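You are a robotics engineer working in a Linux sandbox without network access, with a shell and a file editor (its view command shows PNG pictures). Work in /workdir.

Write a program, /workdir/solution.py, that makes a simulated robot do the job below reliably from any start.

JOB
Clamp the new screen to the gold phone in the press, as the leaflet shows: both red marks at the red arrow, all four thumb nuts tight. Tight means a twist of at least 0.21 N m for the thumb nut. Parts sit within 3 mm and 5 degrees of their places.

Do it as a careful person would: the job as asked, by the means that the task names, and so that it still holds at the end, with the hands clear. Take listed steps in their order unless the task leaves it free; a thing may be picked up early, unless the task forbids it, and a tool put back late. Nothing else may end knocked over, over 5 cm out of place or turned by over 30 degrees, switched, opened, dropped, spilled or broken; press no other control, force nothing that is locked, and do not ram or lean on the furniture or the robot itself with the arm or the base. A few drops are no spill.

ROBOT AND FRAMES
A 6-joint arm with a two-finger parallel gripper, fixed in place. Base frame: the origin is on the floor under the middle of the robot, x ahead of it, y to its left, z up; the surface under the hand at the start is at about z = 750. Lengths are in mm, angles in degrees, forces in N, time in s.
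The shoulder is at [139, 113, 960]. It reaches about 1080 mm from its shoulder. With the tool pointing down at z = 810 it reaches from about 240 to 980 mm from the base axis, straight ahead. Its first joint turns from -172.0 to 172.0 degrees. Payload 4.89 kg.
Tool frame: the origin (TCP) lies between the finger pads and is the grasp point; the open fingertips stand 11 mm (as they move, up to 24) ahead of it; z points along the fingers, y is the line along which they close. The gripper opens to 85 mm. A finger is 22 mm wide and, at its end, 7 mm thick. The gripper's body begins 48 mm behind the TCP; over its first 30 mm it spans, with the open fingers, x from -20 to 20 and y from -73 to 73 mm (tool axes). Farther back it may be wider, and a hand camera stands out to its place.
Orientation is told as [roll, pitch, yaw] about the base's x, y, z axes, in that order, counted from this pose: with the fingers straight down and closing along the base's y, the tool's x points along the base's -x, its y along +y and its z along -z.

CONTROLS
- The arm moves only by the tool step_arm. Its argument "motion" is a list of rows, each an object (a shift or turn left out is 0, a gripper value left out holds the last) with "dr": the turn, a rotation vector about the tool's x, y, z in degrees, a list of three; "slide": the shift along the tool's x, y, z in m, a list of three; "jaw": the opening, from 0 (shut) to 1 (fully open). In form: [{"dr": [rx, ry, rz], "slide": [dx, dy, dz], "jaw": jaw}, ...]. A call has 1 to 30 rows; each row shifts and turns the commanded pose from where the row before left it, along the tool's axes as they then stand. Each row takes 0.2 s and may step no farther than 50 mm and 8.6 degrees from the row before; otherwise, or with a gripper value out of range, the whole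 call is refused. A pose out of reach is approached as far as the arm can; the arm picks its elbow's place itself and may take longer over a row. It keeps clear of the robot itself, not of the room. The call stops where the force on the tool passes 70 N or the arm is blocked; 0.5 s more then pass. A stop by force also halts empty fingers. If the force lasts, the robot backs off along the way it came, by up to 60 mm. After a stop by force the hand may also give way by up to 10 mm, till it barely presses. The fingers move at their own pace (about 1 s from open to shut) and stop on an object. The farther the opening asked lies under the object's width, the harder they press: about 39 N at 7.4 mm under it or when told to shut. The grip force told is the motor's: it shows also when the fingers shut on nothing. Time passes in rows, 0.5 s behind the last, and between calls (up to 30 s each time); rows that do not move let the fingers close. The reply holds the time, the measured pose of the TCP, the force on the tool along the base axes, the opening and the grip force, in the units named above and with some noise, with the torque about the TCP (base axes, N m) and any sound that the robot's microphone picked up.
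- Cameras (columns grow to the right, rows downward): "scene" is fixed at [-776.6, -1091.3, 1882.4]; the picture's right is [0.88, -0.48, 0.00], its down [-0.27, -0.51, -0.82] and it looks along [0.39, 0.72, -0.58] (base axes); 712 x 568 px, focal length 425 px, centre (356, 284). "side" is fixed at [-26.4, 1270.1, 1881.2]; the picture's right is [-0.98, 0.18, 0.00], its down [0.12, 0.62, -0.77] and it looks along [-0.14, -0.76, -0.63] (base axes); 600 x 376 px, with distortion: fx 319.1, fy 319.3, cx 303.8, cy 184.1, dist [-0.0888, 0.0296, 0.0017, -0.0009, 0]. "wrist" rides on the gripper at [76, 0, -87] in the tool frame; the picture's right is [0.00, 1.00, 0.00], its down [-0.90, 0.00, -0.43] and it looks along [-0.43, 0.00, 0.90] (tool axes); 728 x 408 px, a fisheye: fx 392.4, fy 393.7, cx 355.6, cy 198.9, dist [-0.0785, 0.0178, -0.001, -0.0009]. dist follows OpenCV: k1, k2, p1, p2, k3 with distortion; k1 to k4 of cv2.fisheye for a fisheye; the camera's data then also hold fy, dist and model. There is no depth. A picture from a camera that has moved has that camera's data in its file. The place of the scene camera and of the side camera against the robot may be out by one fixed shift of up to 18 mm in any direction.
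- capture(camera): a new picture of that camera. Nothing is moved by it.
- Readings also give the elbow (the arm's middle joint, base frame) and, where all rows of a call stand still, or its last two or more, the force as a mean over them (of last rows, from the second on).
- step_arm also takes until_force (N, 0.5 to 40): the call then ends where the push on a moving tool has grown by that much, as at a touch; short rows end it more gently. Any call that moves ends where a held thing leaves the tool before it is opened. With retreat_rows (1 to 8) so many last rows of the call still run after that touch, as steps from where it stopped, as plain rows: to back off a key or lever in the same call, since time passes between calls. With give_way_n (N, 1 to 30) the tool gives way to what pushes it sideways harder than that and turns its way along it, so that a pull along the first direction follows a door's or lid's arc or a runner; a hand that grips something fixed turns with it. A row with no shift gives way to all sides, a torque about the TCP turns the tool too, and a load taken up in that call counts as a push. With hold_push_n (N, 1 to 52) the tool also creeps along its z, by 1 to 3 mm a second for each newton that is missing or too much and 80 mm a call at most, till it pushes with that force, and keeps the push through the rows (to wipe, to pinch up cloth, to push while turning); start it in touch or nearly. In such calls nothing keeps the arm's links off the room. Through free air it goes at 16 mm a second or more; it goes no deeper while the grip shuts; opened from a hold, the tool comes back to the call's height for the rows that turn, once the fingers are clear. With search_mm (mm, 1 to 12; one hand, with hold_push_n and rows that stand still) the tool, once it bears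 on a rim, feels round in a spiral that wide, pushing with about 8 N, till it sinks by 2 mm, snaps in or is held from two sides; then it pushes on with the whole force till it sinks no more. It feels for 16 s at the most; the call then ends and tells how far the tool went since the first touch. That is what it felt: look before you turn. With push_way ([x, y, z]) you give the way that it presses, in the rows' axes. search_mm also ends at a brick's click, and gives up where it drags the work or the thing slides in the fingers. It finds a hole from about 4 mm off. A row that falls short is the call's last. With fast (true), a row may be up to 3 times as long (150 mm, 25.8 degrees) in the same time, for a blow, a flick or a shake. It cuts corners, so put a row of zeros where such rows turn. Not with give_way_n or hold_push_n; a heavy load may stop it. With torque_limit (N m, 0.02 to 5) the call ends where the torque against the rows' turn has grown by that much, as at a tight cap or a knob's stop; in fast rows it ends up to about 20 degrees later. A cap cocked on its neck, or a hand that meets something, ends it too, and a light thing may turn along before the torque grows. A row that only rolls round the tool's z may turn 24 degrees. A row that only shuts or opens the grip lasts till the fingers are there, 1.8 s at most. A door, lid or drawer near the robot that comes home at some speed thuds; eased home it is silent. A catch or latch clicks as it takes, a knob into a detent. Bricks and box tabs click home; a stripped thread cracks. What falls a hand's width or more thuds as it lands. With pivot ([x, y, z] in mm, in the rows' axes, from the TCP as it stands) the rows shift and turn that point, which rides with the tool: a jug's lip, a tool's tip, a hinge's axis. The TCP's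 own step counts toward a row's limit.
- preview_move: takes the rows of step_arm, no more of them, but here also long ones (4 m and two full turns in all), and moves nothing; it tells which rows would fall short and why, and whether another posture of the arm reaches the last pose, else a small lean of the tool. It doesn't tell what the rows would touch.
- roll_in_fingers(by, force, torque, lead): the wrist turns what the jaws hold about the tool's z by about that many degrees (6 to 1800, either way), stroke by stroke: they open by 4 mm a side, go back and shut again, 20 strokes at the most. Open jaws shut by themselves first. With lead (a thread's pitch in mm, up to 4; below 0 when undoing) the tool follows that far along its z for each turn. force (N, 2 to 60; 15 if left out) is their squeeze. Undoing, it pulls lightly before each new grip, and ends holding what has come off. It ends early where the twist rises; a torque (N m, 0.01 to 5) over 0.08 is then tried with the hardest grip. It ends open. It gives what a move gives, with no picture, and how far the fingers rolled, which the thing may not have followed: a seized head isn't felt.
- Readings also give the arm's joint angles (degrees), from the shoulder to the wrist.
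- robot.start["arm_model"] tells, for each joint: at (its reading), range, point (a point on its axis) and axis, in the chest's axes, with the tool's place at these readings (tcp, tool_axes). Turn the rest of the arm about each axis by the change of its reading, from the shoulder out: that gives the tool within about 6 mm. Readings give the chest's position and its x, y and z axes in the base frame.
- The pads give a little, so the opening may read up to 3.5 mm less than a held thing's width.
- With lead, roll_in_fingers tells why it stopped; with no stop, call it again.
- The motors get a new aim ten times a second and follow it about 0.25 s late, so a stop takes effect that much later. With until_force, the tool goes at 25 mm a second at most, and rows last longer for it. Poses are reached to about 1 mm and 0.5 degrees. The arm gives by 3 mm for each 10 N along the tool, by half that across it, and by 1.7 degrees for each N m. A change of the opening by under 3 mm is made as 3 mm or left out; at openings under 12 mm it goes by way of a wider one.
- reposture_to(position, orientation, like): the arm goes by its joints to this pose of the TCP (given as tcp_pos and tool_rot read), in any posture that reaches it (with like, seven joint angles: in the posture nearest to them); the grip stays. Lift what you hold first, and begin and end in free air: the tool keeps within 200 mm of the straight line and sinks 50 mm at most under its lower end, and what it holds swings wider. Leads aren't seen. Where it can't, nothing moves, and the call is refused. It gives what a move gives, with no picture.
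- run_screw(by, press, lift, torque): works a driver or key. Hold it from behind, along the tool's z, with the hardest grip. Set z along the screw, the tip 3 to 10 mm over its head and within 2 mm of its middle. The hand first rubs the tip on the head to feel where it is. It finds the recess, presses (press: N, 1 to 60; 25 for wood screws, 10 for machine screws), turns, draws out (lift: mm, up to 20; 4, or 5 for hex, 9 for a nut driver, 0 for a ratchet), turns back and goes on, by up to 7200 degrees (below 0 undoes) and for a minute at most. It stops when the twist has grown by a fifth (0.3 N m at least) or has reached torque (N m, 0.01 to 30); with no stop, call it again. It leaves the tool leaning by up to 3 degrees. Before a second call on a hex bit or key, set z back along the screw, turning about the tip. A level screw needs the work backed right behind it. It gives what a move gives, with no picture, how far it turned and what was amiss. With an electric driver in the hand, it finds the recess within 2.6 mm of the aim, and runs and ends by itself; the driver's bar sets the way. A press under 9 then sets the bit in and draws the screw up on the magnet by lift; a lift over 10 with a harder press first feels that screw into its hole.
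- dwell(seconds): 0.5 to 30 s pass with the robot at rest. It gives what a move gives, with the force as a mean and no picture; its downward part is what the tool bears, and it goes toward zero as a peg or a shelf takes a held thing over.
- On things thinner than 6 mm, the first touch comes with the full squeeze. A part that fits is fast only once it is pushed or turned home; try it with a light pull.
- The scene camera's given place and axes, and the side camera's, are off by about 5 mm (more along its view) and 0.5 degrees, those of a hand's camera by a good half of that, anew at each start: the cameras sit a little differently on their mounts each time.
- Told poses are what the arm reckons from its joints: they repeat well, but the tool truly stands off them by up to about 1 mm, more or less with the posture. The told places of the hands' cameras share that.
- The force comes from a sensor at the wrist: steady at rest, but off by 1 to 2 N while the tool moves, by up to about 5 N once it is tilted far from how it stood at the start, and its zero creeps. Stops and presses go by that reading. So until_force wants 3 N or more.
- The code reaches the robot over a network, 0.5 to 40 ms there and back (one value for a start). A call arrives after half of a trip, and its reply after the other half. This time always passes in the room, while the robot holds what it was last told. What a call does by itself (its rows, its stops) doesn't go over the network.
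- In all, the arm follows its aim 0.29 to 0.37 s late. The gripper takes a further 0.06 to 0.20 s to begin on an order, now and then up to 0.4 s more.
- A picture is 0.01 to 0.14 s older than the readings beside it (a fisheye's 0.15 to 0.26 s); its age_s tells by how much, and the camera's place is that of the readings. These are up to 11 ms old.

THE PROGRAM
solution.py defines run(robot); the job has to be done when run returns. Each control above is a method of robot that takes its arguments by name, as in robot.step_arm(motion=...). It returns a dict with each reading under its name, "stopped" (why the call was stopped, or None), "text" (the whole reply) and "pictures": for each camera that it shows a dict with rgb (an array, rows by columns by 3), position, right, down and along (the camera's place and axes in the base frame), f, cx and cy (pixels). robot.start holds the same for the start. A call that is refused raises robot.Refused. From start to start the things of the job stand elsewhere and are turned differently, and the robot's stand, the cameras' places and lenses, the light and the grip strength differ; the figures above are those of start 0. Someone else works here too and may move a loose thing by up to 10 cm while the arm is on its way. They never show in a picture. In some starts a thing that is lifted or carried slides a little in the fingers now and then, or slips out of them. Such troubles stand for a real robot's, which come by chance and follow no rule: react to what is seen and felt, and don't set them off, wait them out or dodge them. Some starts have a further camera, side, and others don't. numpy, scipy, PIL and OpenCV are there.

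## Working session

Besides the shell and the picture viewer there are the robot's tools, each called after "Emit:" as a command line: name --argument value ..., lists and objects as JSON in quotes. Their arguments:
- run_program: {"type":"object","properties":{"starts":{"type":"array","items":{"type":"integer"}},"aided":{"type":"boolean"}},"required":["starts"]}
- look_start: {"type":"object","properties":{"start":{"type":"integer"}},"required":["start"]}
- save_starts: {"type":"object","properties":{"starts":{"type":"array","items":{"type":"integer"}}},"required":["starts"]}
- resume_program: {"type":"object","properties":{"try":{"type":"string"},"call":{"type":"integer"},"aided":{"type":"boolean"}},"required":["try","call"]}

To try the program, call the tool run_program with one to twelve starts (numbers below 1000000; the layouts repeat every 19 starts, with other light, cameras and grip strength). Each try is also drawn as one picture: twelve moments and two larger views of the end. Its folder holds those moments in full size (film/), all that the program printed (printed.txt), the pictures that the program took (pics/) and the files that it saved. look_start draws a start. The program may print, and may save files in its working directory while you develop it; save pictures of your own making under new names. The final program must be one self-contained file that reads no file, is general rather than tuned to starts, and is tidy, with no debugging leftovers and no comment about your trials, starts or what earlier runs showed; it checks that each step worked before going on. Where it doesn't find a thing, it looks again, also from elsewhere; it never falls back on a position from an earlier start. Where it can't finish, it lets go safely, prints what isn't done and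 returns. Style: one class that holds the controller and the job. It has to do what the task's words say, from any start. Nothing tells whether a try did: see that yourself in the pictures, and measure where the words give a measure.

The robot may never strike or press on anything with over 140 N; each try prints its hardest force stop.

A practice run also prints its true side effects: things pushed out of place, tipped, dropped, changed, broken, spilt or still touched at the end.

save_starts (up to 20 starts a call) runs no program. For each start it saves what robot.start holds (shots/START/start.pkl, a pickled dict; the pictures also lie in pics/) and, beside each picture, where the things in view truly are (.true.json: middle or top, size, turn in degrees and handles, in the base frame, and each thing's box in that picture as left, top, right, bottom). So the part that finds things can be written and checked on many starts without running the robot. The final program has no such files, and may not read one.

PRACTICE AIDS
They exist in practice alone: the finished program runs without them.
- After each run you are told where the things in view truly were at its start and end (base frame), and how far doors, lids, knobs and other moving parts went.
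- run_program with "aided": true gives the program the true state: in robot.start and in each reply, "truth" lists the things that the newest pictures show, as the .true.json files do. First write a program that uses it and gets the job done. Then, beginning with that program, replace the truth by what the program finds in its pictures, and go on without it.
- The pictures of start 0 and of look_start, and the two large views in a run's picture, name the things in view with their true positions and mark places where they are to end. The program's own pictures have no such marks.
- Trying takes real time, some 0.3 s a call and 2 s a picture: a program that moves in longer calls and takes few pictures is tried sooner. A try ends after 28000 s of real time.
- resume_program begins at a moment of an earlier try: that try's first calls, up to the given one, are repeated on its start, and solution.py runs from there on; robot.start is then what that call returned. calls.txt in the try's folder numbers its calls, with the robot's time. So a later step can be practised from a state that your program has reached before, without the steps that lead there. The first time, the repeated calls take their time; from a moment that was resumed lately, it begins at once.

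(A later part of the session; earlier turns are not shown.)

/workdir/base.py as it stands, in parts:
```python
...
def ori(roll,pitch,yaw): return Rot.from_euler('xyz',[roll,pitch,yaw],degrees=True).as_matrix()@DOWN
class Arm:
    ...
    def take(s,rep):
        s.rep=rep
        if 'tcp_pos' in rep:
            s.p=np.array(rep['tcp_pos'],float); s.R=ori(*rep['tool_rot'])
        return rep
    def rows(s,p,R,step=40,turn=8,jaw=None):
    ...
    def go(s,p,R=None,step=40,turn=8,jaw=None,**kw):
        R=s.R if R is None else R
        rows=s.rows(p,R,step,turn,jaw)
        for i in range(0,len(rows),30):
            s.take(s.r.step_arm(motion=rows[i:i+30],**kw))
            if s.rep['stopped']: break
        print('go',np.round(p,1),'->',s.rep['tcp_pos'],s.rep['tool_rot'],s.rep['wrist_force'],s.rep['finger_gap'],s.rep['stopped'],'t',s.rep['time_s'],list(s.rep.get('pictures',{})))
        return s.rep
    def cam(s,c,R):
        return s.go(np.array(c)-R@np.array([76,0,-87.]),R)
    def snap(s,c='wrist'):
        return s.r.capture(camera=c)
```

```bash
cd /workdir; ls runs/002_start0 runs/002_start0/pics; cat runs/002_start0/calls.txt | cut -c1-200 | head -8; python3 - <<'E'
import cv2,glob,numpy as np
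fs=sorted(glob.glob('runs/002_start0/pics/*wrist.png'))
print(fs)
ims=[cv2.resize(cv2.imread(f)[::-1,::-1],None,fx=1.35,fy=1.35,interpolation=cv2.INTER_CUBIC) for f in fs]
ims=ims[-10:]
cv2.imwrite('v/a.png',np.vstack([np.hstack(ims[1:3]),np.hstack(ims[3:5])]))
cv2.imwrite('v/b.png',np.vstack([np.hstack([ims[0],ims[5]]),np.hstack(ims[6:8]),np.hstack(ims[8:10])]))
E
```

```text
runs/002_start0:
calls.txt
film
film.png
pics
printed.txt
solution.py

runs/002_start0/pics:
000_scene.json
000_scene.png
000_side.json
000_side.png
000_wrist.json
000_wrist.png
002_wrist.json
002_wrist.png
004_wrist.json
004_wrist.png
006_wrist.json
006_wrist.png
010_wrist.json
010_wrist.png
012_wrist.json
012_wrist.png
016_wrist.json
016_wrist.png
018_wrist.json
018_wrist.png
020_wrist.json
020_wrist.png
023_wrist.json
023_wrist.png
025_wrist.json
025_wrist.png
1 1.7 s step_arm
2 1.7 s capture
3 3.0 s step_arm
4 3.0 s capture
5 4.2 s step_arm
6 4.2 s capture
7 5.5 s step_arm
8 7.1 s step_arm
['runs/002_start0/pics/000_wrist.png', 'runs/002_start0/pics/002_wrist.png', 'runs/002_start0/pics/004_wrist.png', 'runs/002_start0/pics/006_wrist.png', 'runs/002_start0/pics/010_wrist.png', 'runs/002_start0/pics/012_wrist.png', 'runs/002_start0/pics/016_wrist.png', 'runs/002_start0/pics/018_wrist.png', 'runs/002_start0/pics/020_wrist.png', 'runs/002_start0/pics/023_wrist.png', 'runs/002_start0/pics/025_wrist.png']
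```

View /workdir/v/a.png

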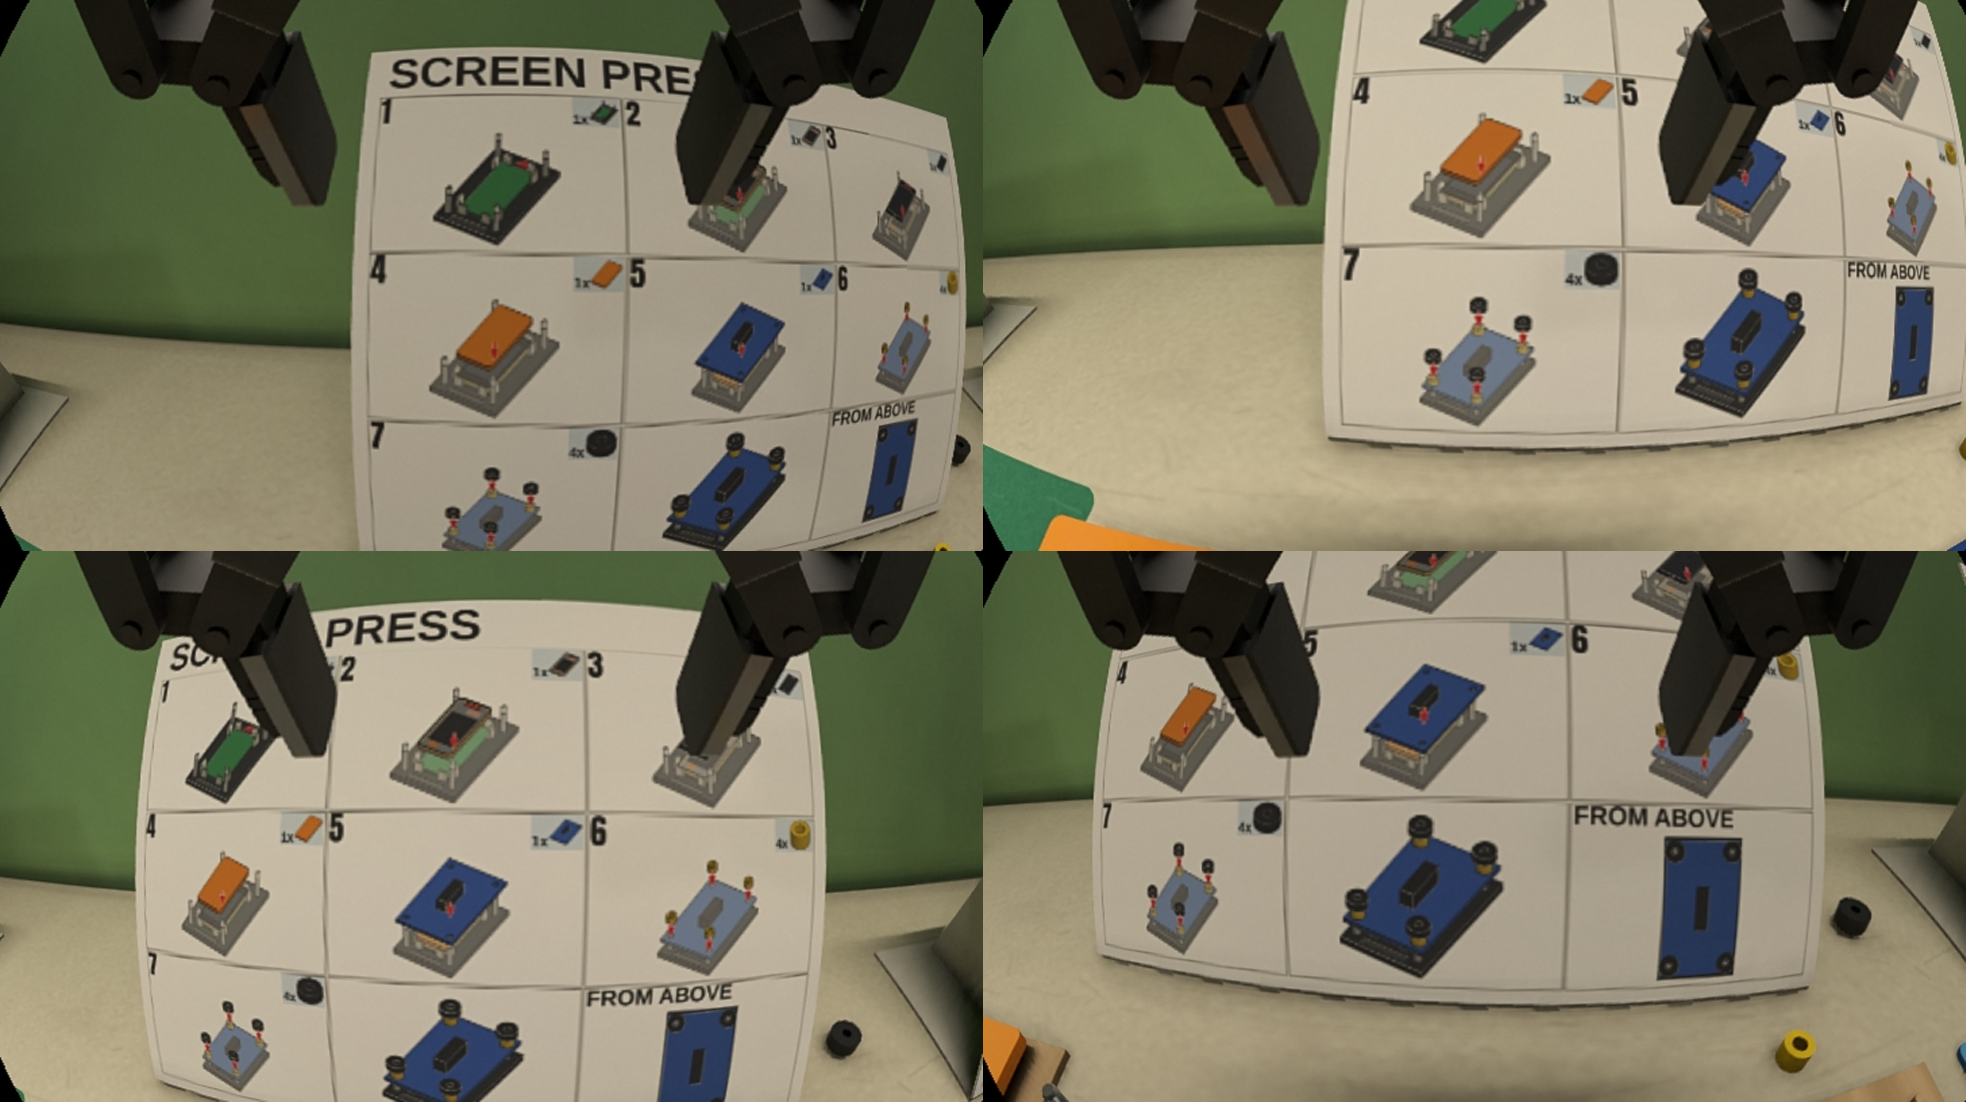

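View /workdir/v/b.png

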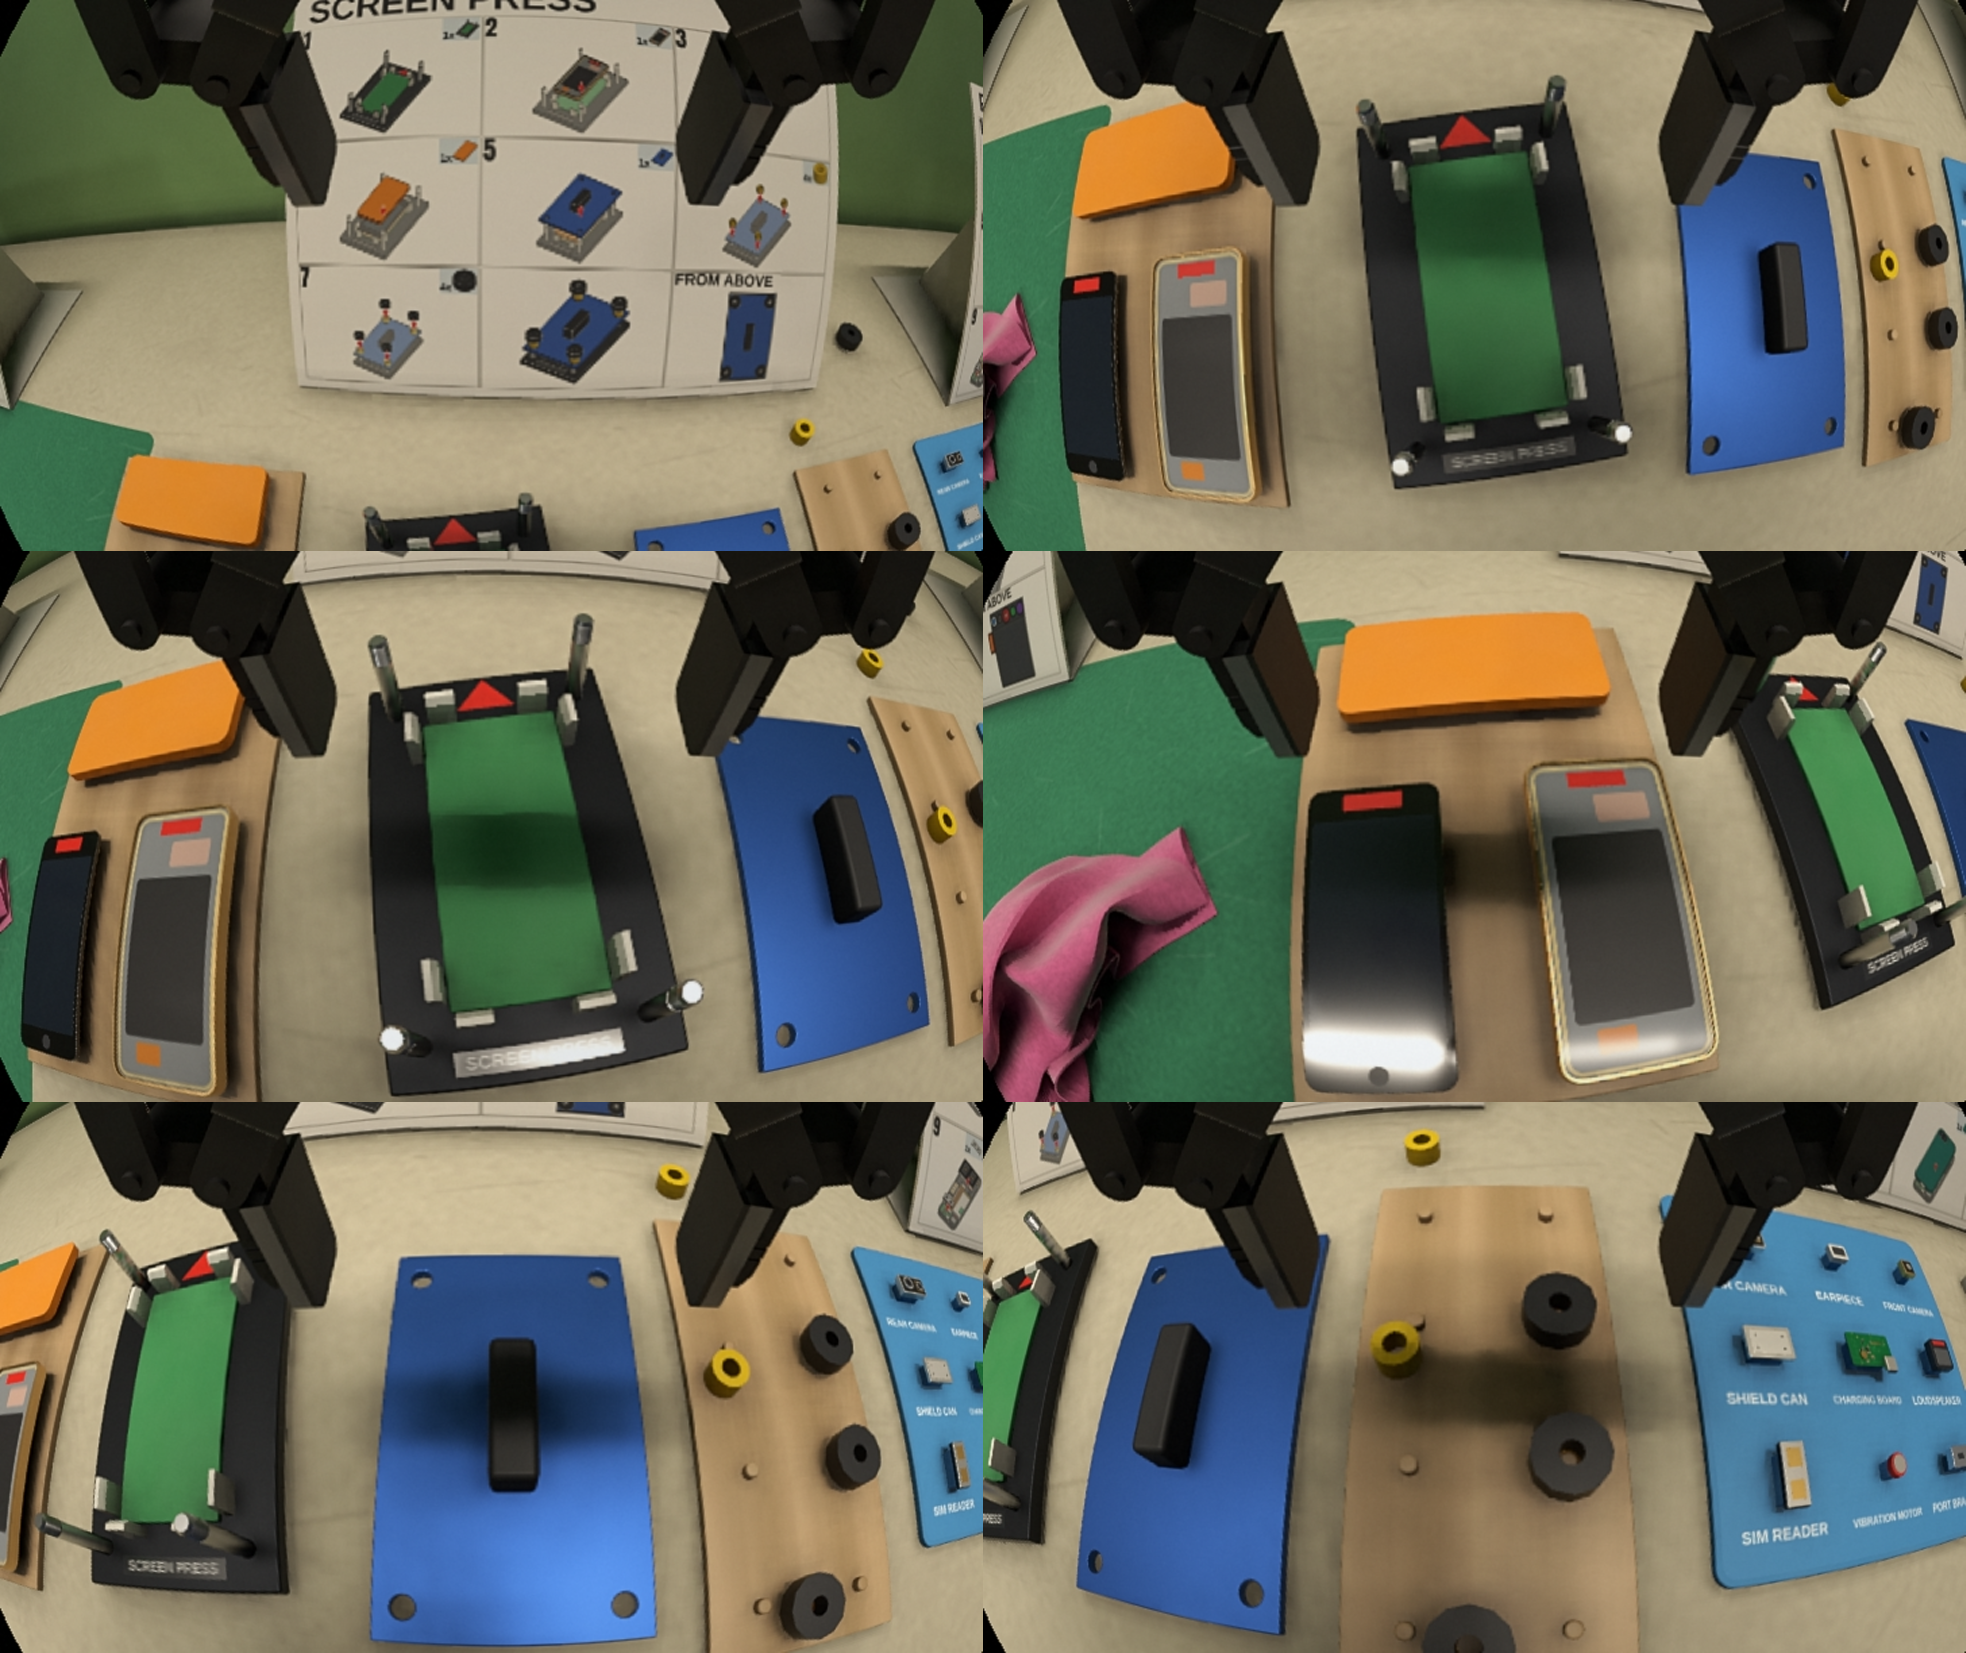

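```bash
cd /workdir; cat > ex2.py <<'E'
import pickle
def run(robot):
    a=Arm(robot)
    log=[]
    def shot(tag):
        a.take(robot.dwell(seconds=0.6)); r=a.snap(); 
        log.append((tag,a.p.copy(),a.R.copy(),r['pictures']['wrist'],a.rep['joint angles'] if 'joint angles' in a.rep else None))
        print('   settled',a.rep['tcp_pos'],a.rep['tool_rot'])
        return r
    r=shot('start'); print(r.keys()); print(r.get('truth')); print(a.rep['text'])
    def look(t,d,pitch,yaw,tag):
        R=Rot.from_euler('z',yaw,degrees=True).as_matrix()@ori(0,pitch,0)
        al=R@np.array([-0.4317,0,0.902])
        a.cam(np.array(t)-al*d,R); shot(tag)
    for yaw in (8,53,98,53,8,-37,-82,-127):
        look([605,-148,770],230,10,yaw,'press')
    for yaw in (-82,8,98):
        look([605,-148,770],200,-10,yaw,'press') if yaw!=8 else look([605,-148,770],210,0,yaw,'press')
    for yaw in (90,0,-90):
        look([595,-302,760],200,10,yaw,'plate')
    for yaw in (-85,5,95):
        look([553,40,770],200,10,yaw,'phone')
    for yaw in (95,5):
        look([677,48,770],180,10,yaw,'pad')
    for yaw in (0,-90):
        look([600,-430,770],160,0,yaw,'pegs')
    a.go([600,-430,900])
    for k in range(4):
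        a.go([600,-430,900]); a.take(robot.dwell(seconds=0.6)); print('   settled',a.rep['tcp_pos'],a.rep['tool_rot'])
    for k in range(4):
        a.take(robot.step_arm(motion=[{'slide':[0,0,0]}]));print('zero',a.rep['tcp_pos'],a.rep['tool_rot'])
    for k in range(6):
        a.take(robot.step_arm(motion=[{'slide':[0.0003,0,0]}]));print('0.3',a.rep['tcp_pos'],a.rep['tool_rot'])
    for j in (60,40,28,18,0,85):
        a.take(robot.step_arm(motion=[{'jaw':j/85}])); print(j,a.rep['finger_gap'],a.rep['time_s'],a.rep['tcp_pos']); shot('jaw%d'%j)
    r=robot.preview_move(motion=a.rows([882,-514,760],ori(0,0,0),step=200,turn=90)); print(r)
    pickle.dump(log,open('log.pkl','wb'))
E
cat base.py ex2.py > solution.py
```

```text
(no output)
```

Emit:
run_program --starts '[0]' --aided true

```text
start 0: the program ran to its end; ended at 108 s after 103 calls; force stops 0; side effects: none; picture: runs/003_start0/film.png
truly, at the start (base frame, mm): press base middle [605.0, -148.0, 781.0], turned -82.0 degrees; gold phone body middle [557.0, -7.0, 770.0], turned -85.0 degrees; new screen middle [549.0, 83.0, 767.0], turned -85.0 degrees; orange foam pad middle [677.0, 48.0, 770.0], turned 5.0 degrees; blue pressure plate middle [595.0, -302.0, 764.0], turned -90.0 degrees; yellow buffer middle [615.0, -394.0, 762.0], turned -26.0 degrees; yellow buffer middle [427.0, -110.0, 756.0], turned 132.0 degrees; yellow buffer middle [408.0, -249.0, 756.0], turned 0.0 degrees; thumb nut middle [511.0, -421.0, 763.0], turned 89.0 degrees; thumb nut middle [573.0, -454.0, 763.0], turned -90.0 degrees; thumb nut middle [630.0, -454.0, 763.0], turned -90.0 degrees; thumb nut middle [833.0, -491.0, 757.0], turned -172.0 degrees; ribbed plywood board middle [600.0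, 42.0, 758.0], turned -85.0 degrees; plywood peg board middle [601.0, -427.0, 755.0], turned -90.0 degrees
truly, at the end (base frame, mm): press base middle [605.0, -148.0, 781.0], turned -82.0 degrees; gold phone body middle [557.0, -7.0, 770.0], turned -85.0 degrees; new screen middle [549.0, 83.0, 767.0], turned -85.0 degrees; orange foam pad middle [677.0, 48.0, 770.0], turned 5.0 degrees; blue pressure plate middle [595.0, -302.0, 764.0], turned -90.0 degrees; yellow buffer middle [740.0, -394.0, 756.0], turned -109.0 degrees; yellow buffer middle [615.0, -394.0, 762.0], turned -26.0 degrees; yellow buffer middle [408.0, -249.0, 756.0], turned 0.0 degrees; thumb nut middle [511.0, -421.0, 763.0], turned 89.0 degrees; thumb nut middle [573.0, -454.0, 763.0], turned -90.0 degrees; thumb nut middle [630.0, -454.0, 763.0], turned -90.0 degrees; thumb nut middle [833.0, -491.0, 757.0], turned -172.0 degrees; plywood peg board middle [601.0, -427.0, 755.0], turned -90.0 degrees; shield can middle [617.0, -543.0, 764.0], turned -92.0 degrees; sim reader middle [561.0, -541.0, 765.0], turned -92.0 degrees; rear camera middle [673.0, -545.0, 766.0], turned -92.0 degrees
1 is at the shoulder); short by 51.0 mm and 13.0 degrees; no clear posture reaches the last pose from here; it does with the tool turned by [-21.0, -21.0, 0.0] degrees about the base axes)', 'truth': [{'name': 'press base', 'centre': [605.0, -148.0, 781.0], 'size': [110.0, 180.0, 61.0], 'yaw': -82.0, 'tilt': 0, 'foot_top_z': [750.0, 811.0]}, {'name': 'gold phone body', 'centre': [557.0, -7.0, 770.0], 'size': [59.0, 124.0, 9.0], 'yaw': -85.0, 'tilt': 0, 'foot_top_z': [766.0, 775.0]}, {'name': 'new screen', 'centre': [549.0, 83.0, 767.0], 'size': [55.0, 120.0, 3.0], 'yaw': -85.0, 'tilt': 0, 'foot_top_z': [766.0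, 769.0]}, {'name': 'orange foam pad', 'centre': [677.0, 48.0, 770.0], 'size': [59.0, 124.0, 8.0], 'yaw': 5.0, 'tilt': 0, 'foot_top_z': [766.0, 774.0]}, {'name': 'blue pressure plate', 'centre': [595.0, -302.0, 764.0], 'size': [106.0, 172.0, 28.0], 'yaw': -90.0, 'tilt': 0, 'foot_top_z': [750.0, 778.0]}, {'name': 'yellow buffer', 'centre': [740.0, -394.0, 756.0], 'size': [18.0, 18.0, 12.0], 'yaw': -109.0, 'tilt': 0, 'foot_top_z': [750.0, 762.0]}, {'name': 'yellow buffer', 'centre': [615.0, -394.0, 762.0], 'size': [18.0, 18.0, 12.0], 'yaw': -26.0, 'tilt': 0, 'foot_top_z': [756.0, 768.0]}, {'name': 'yellow buffer', 'centre': [408.0, -249.0, 756.0], 'size': [18.0, 18.0, 12.0], 'yaw': 0.0, 'tilt': 0, 'foot_top_z': [750.0, 762.0]}, {'name': 'thumb nut', 'centre': [511.0, -421.0, 763.0], 'size': [28.0, 28.0, 15.0], 'yaw': 89.0, 'tilt': 0, 'foot_top_z': [756.0, 771.0]}, {'name': 'thumb nut', 'centre': [573.0, -454.0, 763.0], 'size': [28.0, 28.0, 15.0], 'yaw': -90.0, 'tilt': 0, 'foot_top_z': [756.0, 771.0]}, {'name': 'thumb nut', 'centre': [630.0, -454.0, 763.0], 'size': [28.0, 28.0, 15.0], 'yaw': -90.0, 'tilt': 0, 'foot_top_z': [756.0, 771.0]}, {'name': 'thumb nut', 'centre': [833.0, -491.0, 757.0], 'size': [28.0, 28.0, 15.0], 'yaw': -172.0, 'tilt': 0, 'foot_top_z': [750.0, 765.0]}, {'name': 'plywood peg board', 'centre': [601.0, -427.0, 755.0], 'size': [100.0, 216.0, 11.0], 'yaw': -90.0, 'tilt': 0, 'foot_top_z': [750.0, 761.0]}, {'name': 'shield can', 'centre': [617.0, -543.0, 764.0], 'size': [24.0, 15.0, 2.0], 'yaw': -92.0, 'tilt': 0, 'foot_top_z': [763.0, 765.0]}, {'name': 'sim reader', 'centre': [561.0, -541.0, 765.0], 'size': [12.0, 26.0, 3.0], 'yaw': -92.0, 'tilt': 0, 'foot_top_z': [763.0, 766.0]}, {'name': 'rear camera', 'centre': [673.0, -545.0, 766.0], 'size': [24.0, 13.0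, 6.0], 'yaw': -92.0, 'tilt': 0, 'foot_top_z': [763.0, 769.0]}], 'pictures': {}}
```

```bash
cd /workdir; cut -c1-420 runs/003_start0/printed.txt | grep -v "^\[{" | tail -100; ls runs/003_start0
```

```text
   settled [476.2, -127.3, 1034.2] [-0.1, 0.0, 0.0]
dict_keys(['stopped', 'text', 'taken', 'truth', 'pictures'])
time_s: 1.2
tcp_pos: [476.2, -127.3, 1034.2]
tool_rot: [-0.1, 0.0, 0.0]
wrist_force: [0.2, -0.2, 0.0]
mean force: [0.08, -0.26, -0.2]
ft_torque: [0.02, 0.02, 0.0]
finger_gap: 85.2
grasp_force: 0.0
joint angles: [-34.9, -8.6, 0.0, 114.0, 105.4, 90.0, -34.9]
elbow: [12.1, 42.0, 1380.2]
chest position: [0.1, -0.0, 960.0]
chest axes: [[1.0, 0.0, 0.0], [0.0, 1.0, 0.0], [0.0, 0.0, 1.0]]
go [ 603.  -148.3  892.7] -> [603.3, -148.4, 892.2] [0.1, 9.8, 7.8] [-0.4, 0.8, -0.1] 85.2 None t 3.0 []
   settled [603.3, -148.3, 892.1] [0.1, 9.8, 7.8]
go [ 603.8 -149.6  892.7] -> [603.3, -149.1, 893.5] [0.2, 10.2, 53.2] [-0.7, 0.9, -0.8] 85.2 None t 5.9 []
   settled [603.5, -149.1, 893.6] [0.2, 10.1, 53.1]
go [ 605.3 -150.   892.7] -> [605.4, -150.2, 892.4] [0.2, 10.2, 98.1] [-0.5, 0.7, -0.5] 85.2 None t 8.9 []
   settled [605.4, -150.2, 892.4] [0.2, 10.2, 98.0]
go [ 603.8 -149.6  892.7] -> [603.5, -150.1, 893.0] [-0.1, 9.8, 53.1] [-0.2, 0.7, -0.4] 85.2 None t 11.9 []
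   settled [603.7, -149.4, 892.4] [-0.1, 9.8, 53.2]
go [ 603.  -148.3  892.7] -> [602.8, -148.9, 892.4] [0.0, 10.1, 7.8] [-0.3, 0.6, -0.7] 85.2 None t 14.8 []
   settled [602.9, -149.0, 892.4] [0.1, 10.0, 8.0]
go [ 603.4 -146.8  892.7] -> [603.2, -146.4, 892.9] [-0.2, 10.0, -37.4] [-0.2, 0.2, -0.3] 85.2 None t 17.8 []
   settled [603.2, -146.2, 892.9] [-0.2, 10.0, -37.2]
go [ 604.7 -146.   892.7] -> [604.3, -145.9, 892.9] [0.0, 10.1, -82.1] [-0.3, 0.1, -0.1] 85.2 None t 20.8 []
   settled [604.6, -145.9, 893.0] [0.0, 10.1, -82.1]
go [ 606.2 -146.4  892.7] -> [606.0, -146.7, 892.6] [0.0, 9.9, -126.9] [0.0, -1.0, -0.4] 85.2 None t 23.7 []
   settled [606.1, -146.7, 892.6] [0.0, 9.9, -126.8]
go [ 601.3 -121.9  860.2] -> [602.1, -121.6, 859.8] [0.1, -10.1, -81.9] [-0.3, 0.4, -0.3] 85.2 None t 26.9 []
   settled [602.2, -121.7, 860.0] [0.1, -10.0, -82.1]
go [ 590.5 -150.   872.4] -> [589.9, -150.6, 872.6] [-0.1, -0.2, 8.2] [-0.1, 0.9, -0.3] 85.2 None t 31.1 []
   settled [589.9, -150.7, 872.6] [-0.1, -0.2, 8.1]
go [ 608.7 -174.1  860.2] -> [608.6, -173.8, 860.1] [0.1, -10.2, 98.2] [-0.1, 0.3, 0.0] 85.2 None t 35.2 []
   settled [608.7, -173.9, 860.2] [0.1, -10.1, 98.0]
go [ 595.  -296.   853.8] -> [594.7, -296.0, 854.1] [-0.1, 9.9, 90.1] [-0.2, 1.1, -1.4] 85.2 None t 37.8 []
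   settled [595.0, -295.5, 854.4] [-0.1, 10.0, 90.2]
go [ 601.  -302.   853.8] -> [601.3, -302.3, 853.1] [-0.2, 9.9, -0.1] [-0.6, 0.8, -0.7] 85.2 None t 42.0 []
   settled [601.3, -302.4, 853.1] [-0.2, 9.9, 0.0]
go [ 595.  -308.   853.8] -> [595.4, -308.6, 853.9] [-0.2, 10.1, -90.1] [0.3, -0.2, 0.0] 85.2 None t 46.1 []
   settled [595.4, -308.4, 853.9] [-0.2, 10.1, -90.0]
go [553.5  34.  863.8] -> [554.2, 35.0, 863.4] [0.3, 9.9, -85.4] [0.1, -0.5, 0.0] 85.2 None t 49.7 []
   settled [554.6, 34.5, 863.5] [0.3, 10.1, -85.4]
go [559.   40.5 863.8] -> [559.3, 40.5, 863.9] [-0.2, 10.0, 5.5] [-0.8, 0.7, -0.1] 85.2 None t 53.9 []
   settled [559.2, 40.6, 863.8] [-0.2, 10.0, 5.3]
go [552.5  46.  863.8] -> [552.4, 46.0, 864.0] [0.4, 10.0, 95.1] [-0.5, 0.0, -0.8] 85.2 None t 58.0 []
   settled [552.3, 46.0, 863.8] [0.4, 10.0, 94.9]
go [676.   59.4 844.5] -> [675.6, 60.1, 844.9] [-0.1, 9.9, 94.9] [-1.1, 0.6, -0.6] 85.2 None t 60.6 []
   settled [676.2, 59.3, 844.9] [-0.3, 9.8, 94.8]
go [688.4  49.  844.5] -> [688.4, 49.6, 844.7] [-0.2, 10.0, 5.2] [-0.8, 0.7, -0.1] 85.2 None t 64.8 []
   settled [688.1, 49.4, 845.0] [-0.2, 9.9, 5.3]
go [ 606.9 -430.   827.3] -> [606.5, -429.1, 826.5] [0.0, 0.1, -0.1] [0.0, 0.2, -0.3] 85.2 None t 70.0 []
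   settled [606.5, -429.1, 826.4] [0.1, 0.1, -0.1]
go [ 600.  -436.9  827.3] -> [599.8, -437.5, 828.0] [0.0, 0.1, -89.9] [0.1, 0.2, -0.8] 85.2 None t 75.1 []
   settled [599.8, -437.5, 827.9] [0.0, 0.1, -89.9]
go [ 600 -430  900] -> [600.0, -429.9, 900.1] [0.0, 0.0, -89.9] [0.0, 0.5, -0.2] 85.2 None t 77.2 []
go [ 600 -430  900] -> [599.8, -430.3, 899.7] [0.0, 0.1, -89.9] [0.2, 0.6, -0.6] 85.2 None t 78.1 []
   settled [599.8, -430.3, 899.7] [0.0, 0.1, -89.9]
go [ 600 -430  900] -> [599.8, -430.3, 899.7] [0.0, 0.1, -89.9] [0.1, 0.6, -0.6] 85.2 None t 80.0 []
   settled [599.8, -430.3, 899.7] [0.0, 0.1, -89.9]
go [ 600 -430  900] -> [600.3, -429.4, 899.7] [0.0, 0.1, -89.9] [0.3, 0.5, -0.3] 85.2 None t 82.0 []
   settled [600.3, -429.4, 899.7] [0.0, 0.1, -89.9]
go [ 600 -430  900] -> [599.7, -430.0, 900.6] [0.0, 0.1, -89.9] [-0.2, -0.2, -0.4] 85.2 None t 83.9 []
   settled [599.7, -430.0, 900.6] [0.0, 0.1, -89.9]
zero [599.7, -430.0, 900.6] [0.0, 0.1, -89.9]
zero [599.7, -430.0, 900.6] [0.0, 0.1, -89.9]
zero [599.7, -430.0, 900.6] [0.0, 0.1, -89.9]
zero [599.7, -430.0, 900.6] [0.0, 0.1, -89.9]
0.3 [599.7, -430.0, 900.6] [0.0, 0.1, -89.9]
0.3 [599.7, -430.0, 900.6] [0.0, 0.1, -89.9]
0.3 [600.3, -429.3, 900.7] [0.0, 0.1, -89.9]
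0.3 [600.3, -429.3, 900.7] [0.0, 0.1, -89.9]
0.3 [600.3, -429.3, 900.7] [0.0, 0.1, -89.9]
0.3 [600.1, -428.2, 900.8] [0.0, 0.0, -89.9]
60 60.3 94.9 [600.0, -428.3, 900.7]
   settled [600.0, -428.2, 900.7] [0.0, 0.1, -89.9]
40 40.5 97.2 [600.0, -428.2, 900.7]
   settled [600.0, -428.3, 900.7] [0.0, 0.1, -89.9]
28 28.5 99.4 [600.0, -428.3, 900.7]
   settled [600.0, -428.2, 900.7] [0.0, 0.1, -89.9]
18 18.3 101.8 [600.0, -428.2, 900.7]
   settled [600.0, -428.3, 900.7] [0.0, 0.1, -89.9]
0 0.0 104.1 [600.0, -428.3, 900.7]
   settled [600.0, -428.3, 900.7] [0.0, 0.1, -89.9]
85 85.2 107.1 [600.0, -428.3, 900.7]
   settled [600.0, -428.3, 900.7] [0.0, 0.1, -89.9]
{'stopped': None, 'text': 'would fall short: row 2 (row 2: joint 3 at its end (1 is at the shoulder); short by 51.0 mm and 13.0 degrees; no clear posture reaches the last pose from here; it does with the tool turned by [-21.0, -21.0, 0.0] degrees about the base axes)', 'would fall short': 'row 2 (row 2: joint 3 at its end (1 is at the shoulder); short by 51.0 mm and 13.0 degrees; no clear posture reaches the last pos
calls.txt
film
film.png
log.pkl
pics
printed.txt
solution.py
```

```bash
cd /workdir; cat > vis.py <<'E'
import numpy as np, cv2, pickle
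from scipy.spatial.transform import Rotation as Rot
class View:
    def __init__(s,pic,corr=np.zeros(6)):
        s.pic=pic; s.rgb=pic['rgb']; s.f=np.array([pic['f'],pic.get('fy',pic['f'])]); s.c=np.array([pic['cx'],pic['cy']]); s.k=np.array(pic['dist'])
        A=np.column_stack([pic['right'],pic['down'],pic['along']]); u,_,vt=np.linalg.svd(A); s.A0=u@vt; s.p0=np.array(pic['position']); s.set(corr)
    def set(s,corr):
        s.A=s.A0@Rot.from_rotvec(np.radians(corr[3:6])).as_matrix(); s.p=s.p0+s.A0@corr[:3]
    def proj(s,P):
        q=(np.asarray(P,float)-s.p)@s.A; r=np.hypot(q[...,0],q[...,1])+1e-9; th=np.arctan2(r,q[...,2]); t2=th*th
        d=th*(1+t2*(s.k[0]+t2*(s.k[1]+t2*(s.k[2]+t2*s.k[3]))))
        return q[...,:2]*(d/r)[...,None]*s.f+s.c
    def ray(s,uv):
        m=(np.asarray(uv,float)-s.c)/s.f; d=np.linalg.norm(m,axis=-1)+1e-9; th=d.copy()
        for _ in range(8):
            t2=th*th; th=d/(1+t2*(s.k[0]+t2*(s.k[1]+t2*(s.k[2]+t2*s.k[3]))))
        return np.concatenate([m*(np.sin(th)/d)[...,None],np.cos(th)[...,None]],-1)@s.A.T
    def hit(s,uv,z):
        r=s.ray(uv); return s.p+r*((z-s.p[2])/r[...,2])[...,None]
    def ortho(s,c,yaw,z,w,h,res):
        xs=(np.arange(int(w/res))+.5)*res-w/2; ys=h/2-(np.arange(int(h/res))+.5)*res
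        X,Y=np.meshgrid(xs,ys); a=np.radians(yaw)
        P=np.stack([c[0]+X*np.cos(a)-Y*np.sin(a),c[1]+X*np.sin(a)+Y*np.cos(a),X*0+z],-1)
        uv=s.proj(P).astype(np.float32)
        return cv2.remap(s.rgb,uv[...,0],uv[...,1],cv2.INTER_CUBIC)
def save(f,im): cv2.imwrite(f,np.ascontiguousarray(im[...,::-1]))
E
python3 - <<'E'
from vis import *
log=pickle.load(open('runs/003_start0/log.pkl','rb'))
for i,l in enumerate(log):
    v=View(l[3]); print(i,l[0],np.round(l[2].T@(v.p-l[1]),2),np.round(Rot.from_matrix(l[2].T@v.A).as_euler('xyz',degrees=True),2),l[3]['age_s'])
ims=[cv2.resize(log[i][3]['rgb'][::-1,::-1],None,fx=2.6,fy=2.6,interpolation=cv2.INTER_CUBIC) for i in (9,11)]
save('v/a.png',np.vstack(ims))
E
```

```text
0 start [ 7.58e+01  5.00e-02 -8.58e+01] [-2.558e+01  2.000e-02  9.006e+01] 0.202
1 press [ 76.13   0.14 -86.1 ] [-2.561e+01 -6.000e-02  9.002e+01] 0.212
2 press [ 75.81  -0.15 -85.94] [-25.45  -0.13  90.02] 0.195
3 press [ 76.1   -0.2  -86.09] [-25.48  -0.11  90.07] 0.212
4 press [ 76.28  -0.22 -86.07] [-2.555e+01 -4.000e-02  9.011e+01] 0.219
5 press [ 75.7    0.24 -86.27] [-2.553e+01 -8.000e-02  9.007e+01] 0.202
6 press [ 76.17   0.43 -86.08] [-2.554e+01  3.000e-02  9.003e+01] 0.195
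7 press [ 76.27   0.25 -85.85] [-2.557e+01  4.000e-02  8.995e+01] 0.188
8 press [ 76.47   0.15 -85.93] [-2.544e+01  7.000e-02  8.999e+01] 0.215
9 press [ 76.87   0.11 -86.16] [-25.57   0.12  90.  ] 0.198
10 press [ 76.     0.3  -86.27] [-2.559e+01 -9.000e-02  9.004e+01] 0.187
11 press [ 76.02  -0.75 -85.86] [-2.542e+01 -4.000e-02  8.996e+01] 0.209
12 plate [ 75.97  -0.24 -85.91] [-25.45  -0.11  90.1 ] 0.194
13 plate [ 75.89   0.3  -85.83] [-2.561e+01 -3.000e-02  9.002e+01] 0.207
14 plate [ 76.34   0.   -85.84] [-2.555e+01  7.000e-02  9.001e+01] 0.196
15 phone [ 7.620e+01  6.000e-02 -8.607e+01] [-2.556e+01  7.000e-02  8.999e+01] 0.187
16 phone [ 7.593e+01  3.000e-02 -8.612e+01] [-2.554e+01 -2.000e-02  9.002e+01] 0.209
17 phone [ 76.09  -0.38 -86.  ] [-2.545e+01 -5.000e-02  9.000e+01] 0.199
18 pad [ 75.85  -0.32 -86.04] [-2.540e+01 -3.000e-02  9.002e+01] 0.217
19 pad [ 7.595e+01  5.000e-02 -8.602e+01] [-2.555e+01 -7.000e-02  9.006e+01] 0.196
20 pegs [ 7.595e+01  2.000e-02 -8.587e+01] [-25.58  -0.09  90.  ] 0.205
21 pegs [ 76.35   0.23 -85.47] [-25.59   0.11  90.03] 0.214
22 jaw60 [ 76.65   0.23 -85.97] [-25.56   0.11  90.01] 0.21
23 jaw40 [ 76.75   0.23 -85.97] [-25.56   0.11  90.  ] 0.219
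24 jaw28 [ 76.65   0.23 -85.97] [-25.56   0.11  90.01] 0.215
25 jaw18 [ 76.75   0.23 -85.97] [-25.56   0.11  90.  ] 0.2
26 jaw0 [ 76.75   0.23 -85.97] [-25.56   0.11  90.  ] 0.219
27 jaw85 [ 76.75   0.23 -85.97] [-25.56   0.11  90.01] 0.212
```

View /workdir/v/a.png

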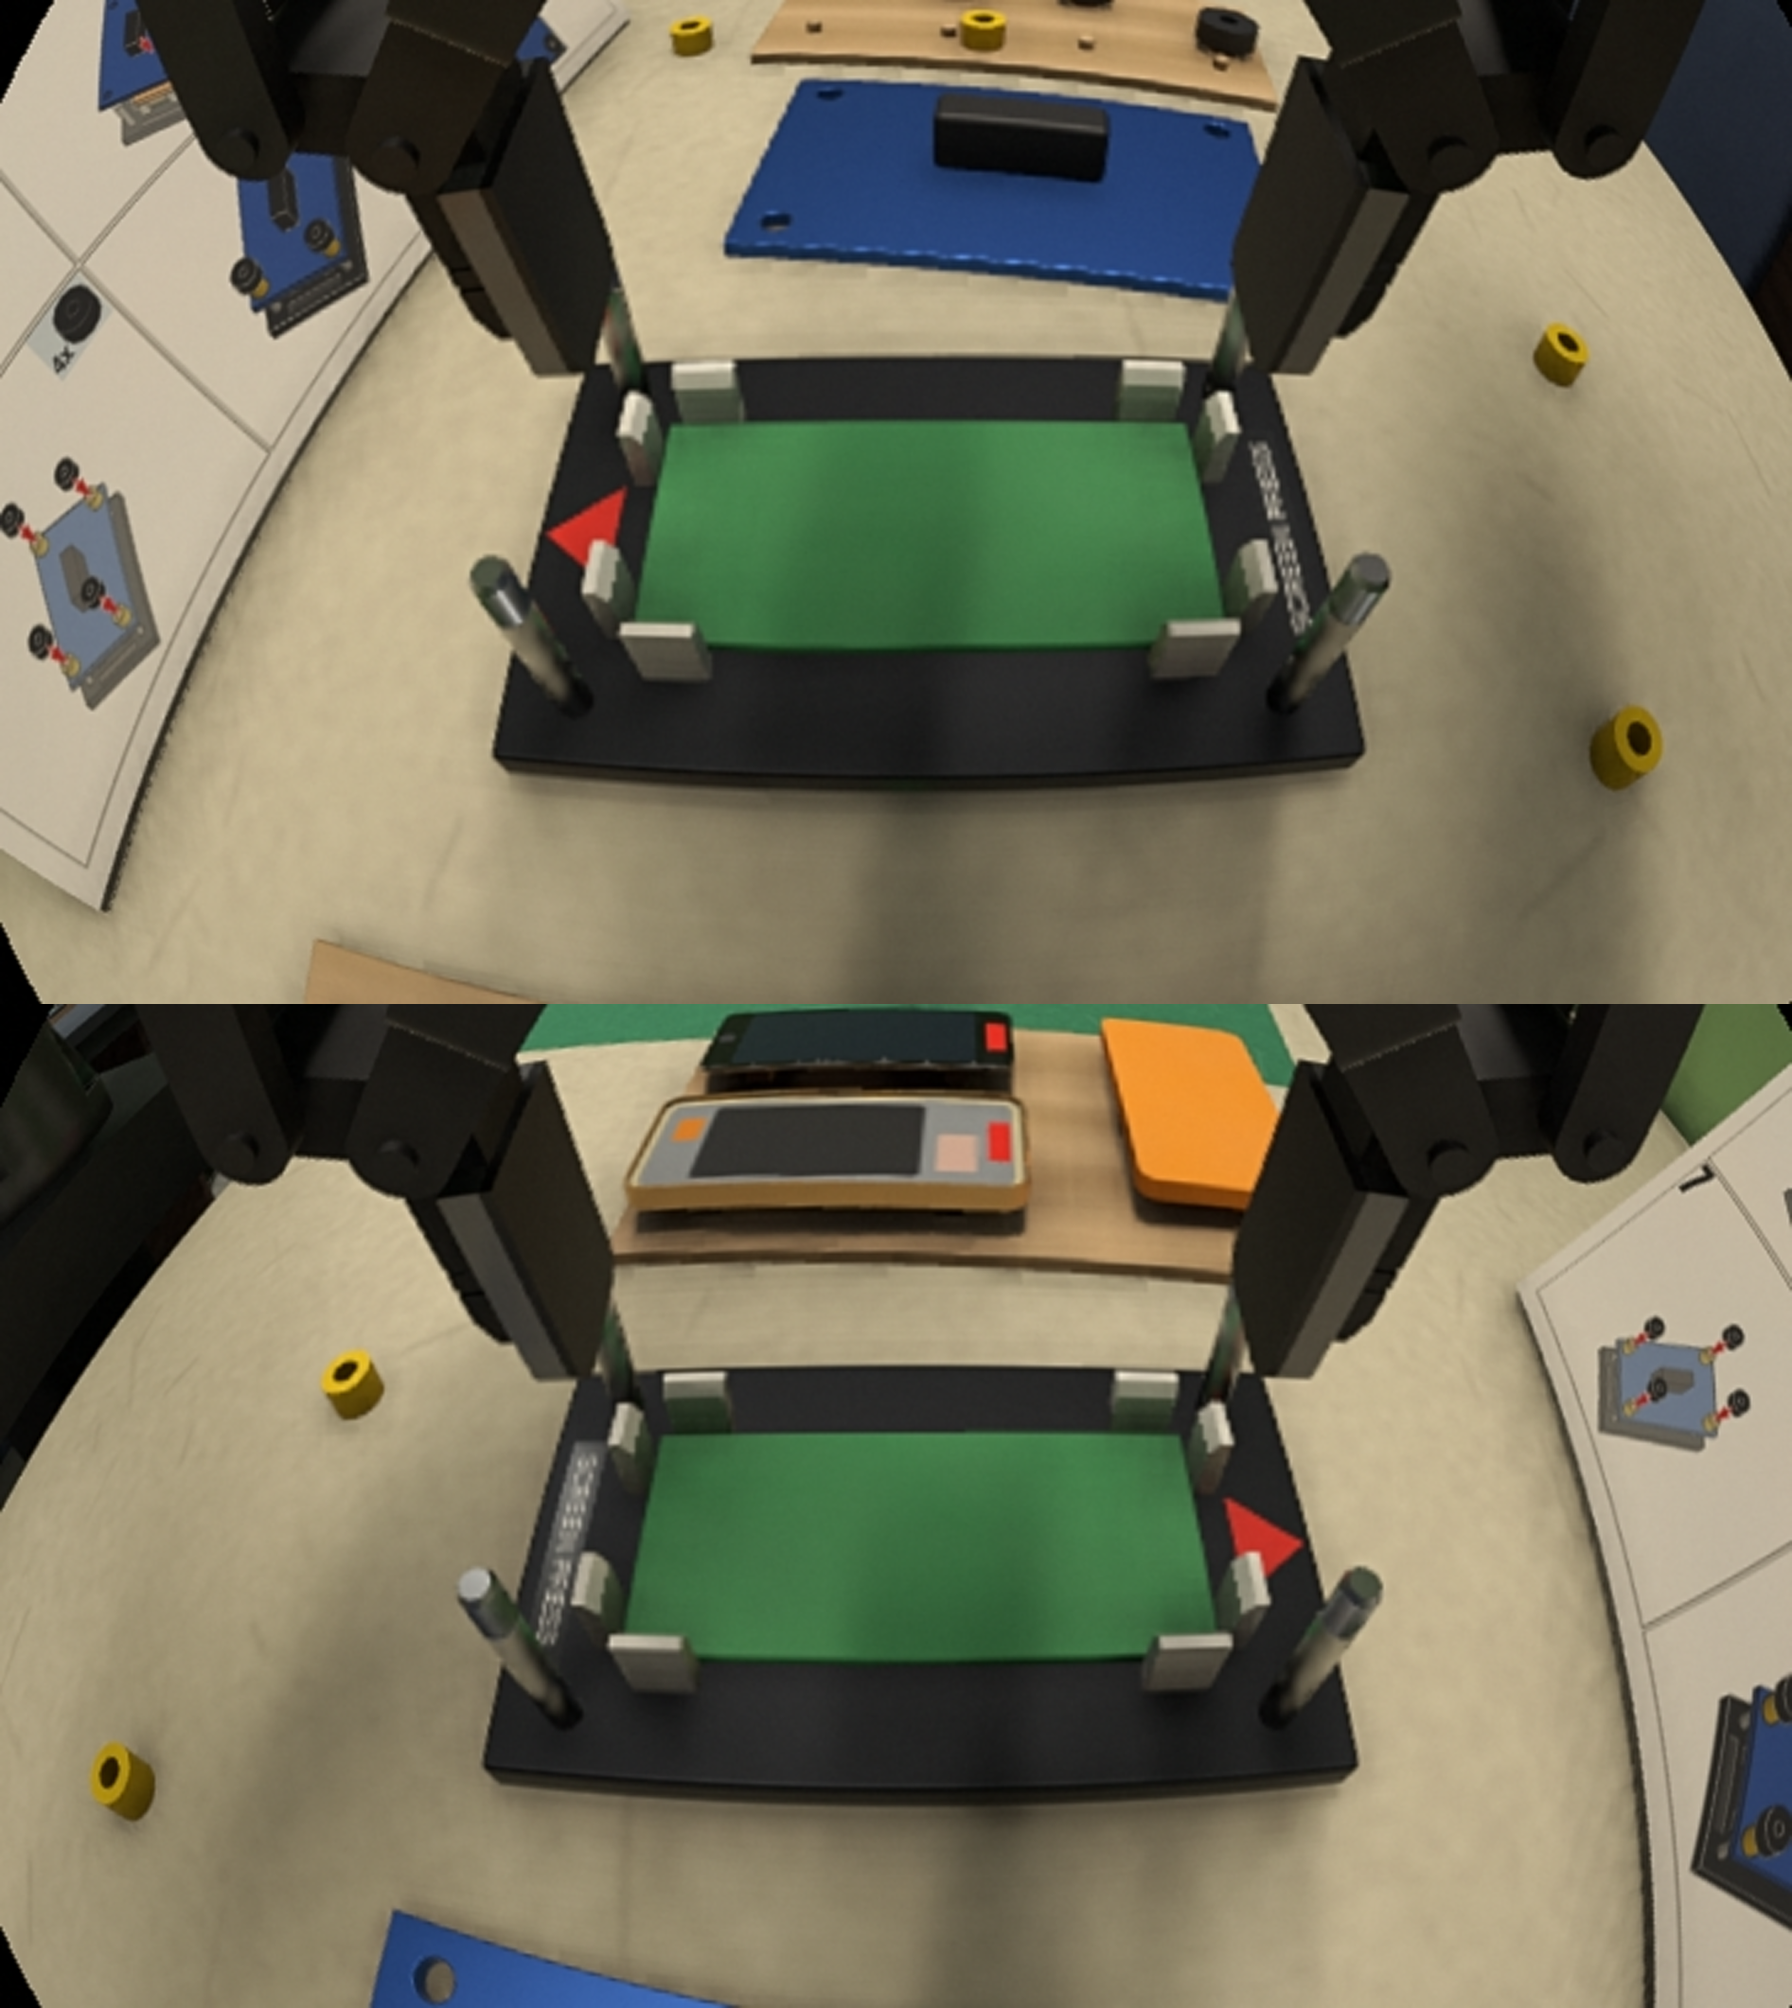

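```bash
cd /workdir; cat > ex3.py <<'E'
import pickle
def run(robot):
    a=Arm(robot)
    log=[]
    def shot(tag):
        a.take(robot.dwell(seconds=0.6)); r=a.snap(); 
        log.append((tag,a.p.copy(),a.R.copy(),r['pictures']['wrist'],a.rep['joint angles'] if 'joint angles' in a.rep else None))
        print('   settled',a.rep['tcp_pos'],a.rep['tool_rot'],r['pictures']['wrist']['position'],a.rep['joint angles'])
        return r
    a.go([600,-300,830]); shot('s')
    for ax in range(3):
      for k in range(8):
        d=[0,0,0]; d[ax]=0.0002
        a.take(robot.step_arm(motion=[{'slide':d}])); shot('x')
    for k in range(4):
        d=[0,-0.0002,0]
        a.take(robot.step_arm(motion=[{'slide':d}])); shot('x')
    pickle.dump(log,open('log.pkl','wb'))
E
cat base.py ex3.py > solution.py
```

```text
(no output)
```

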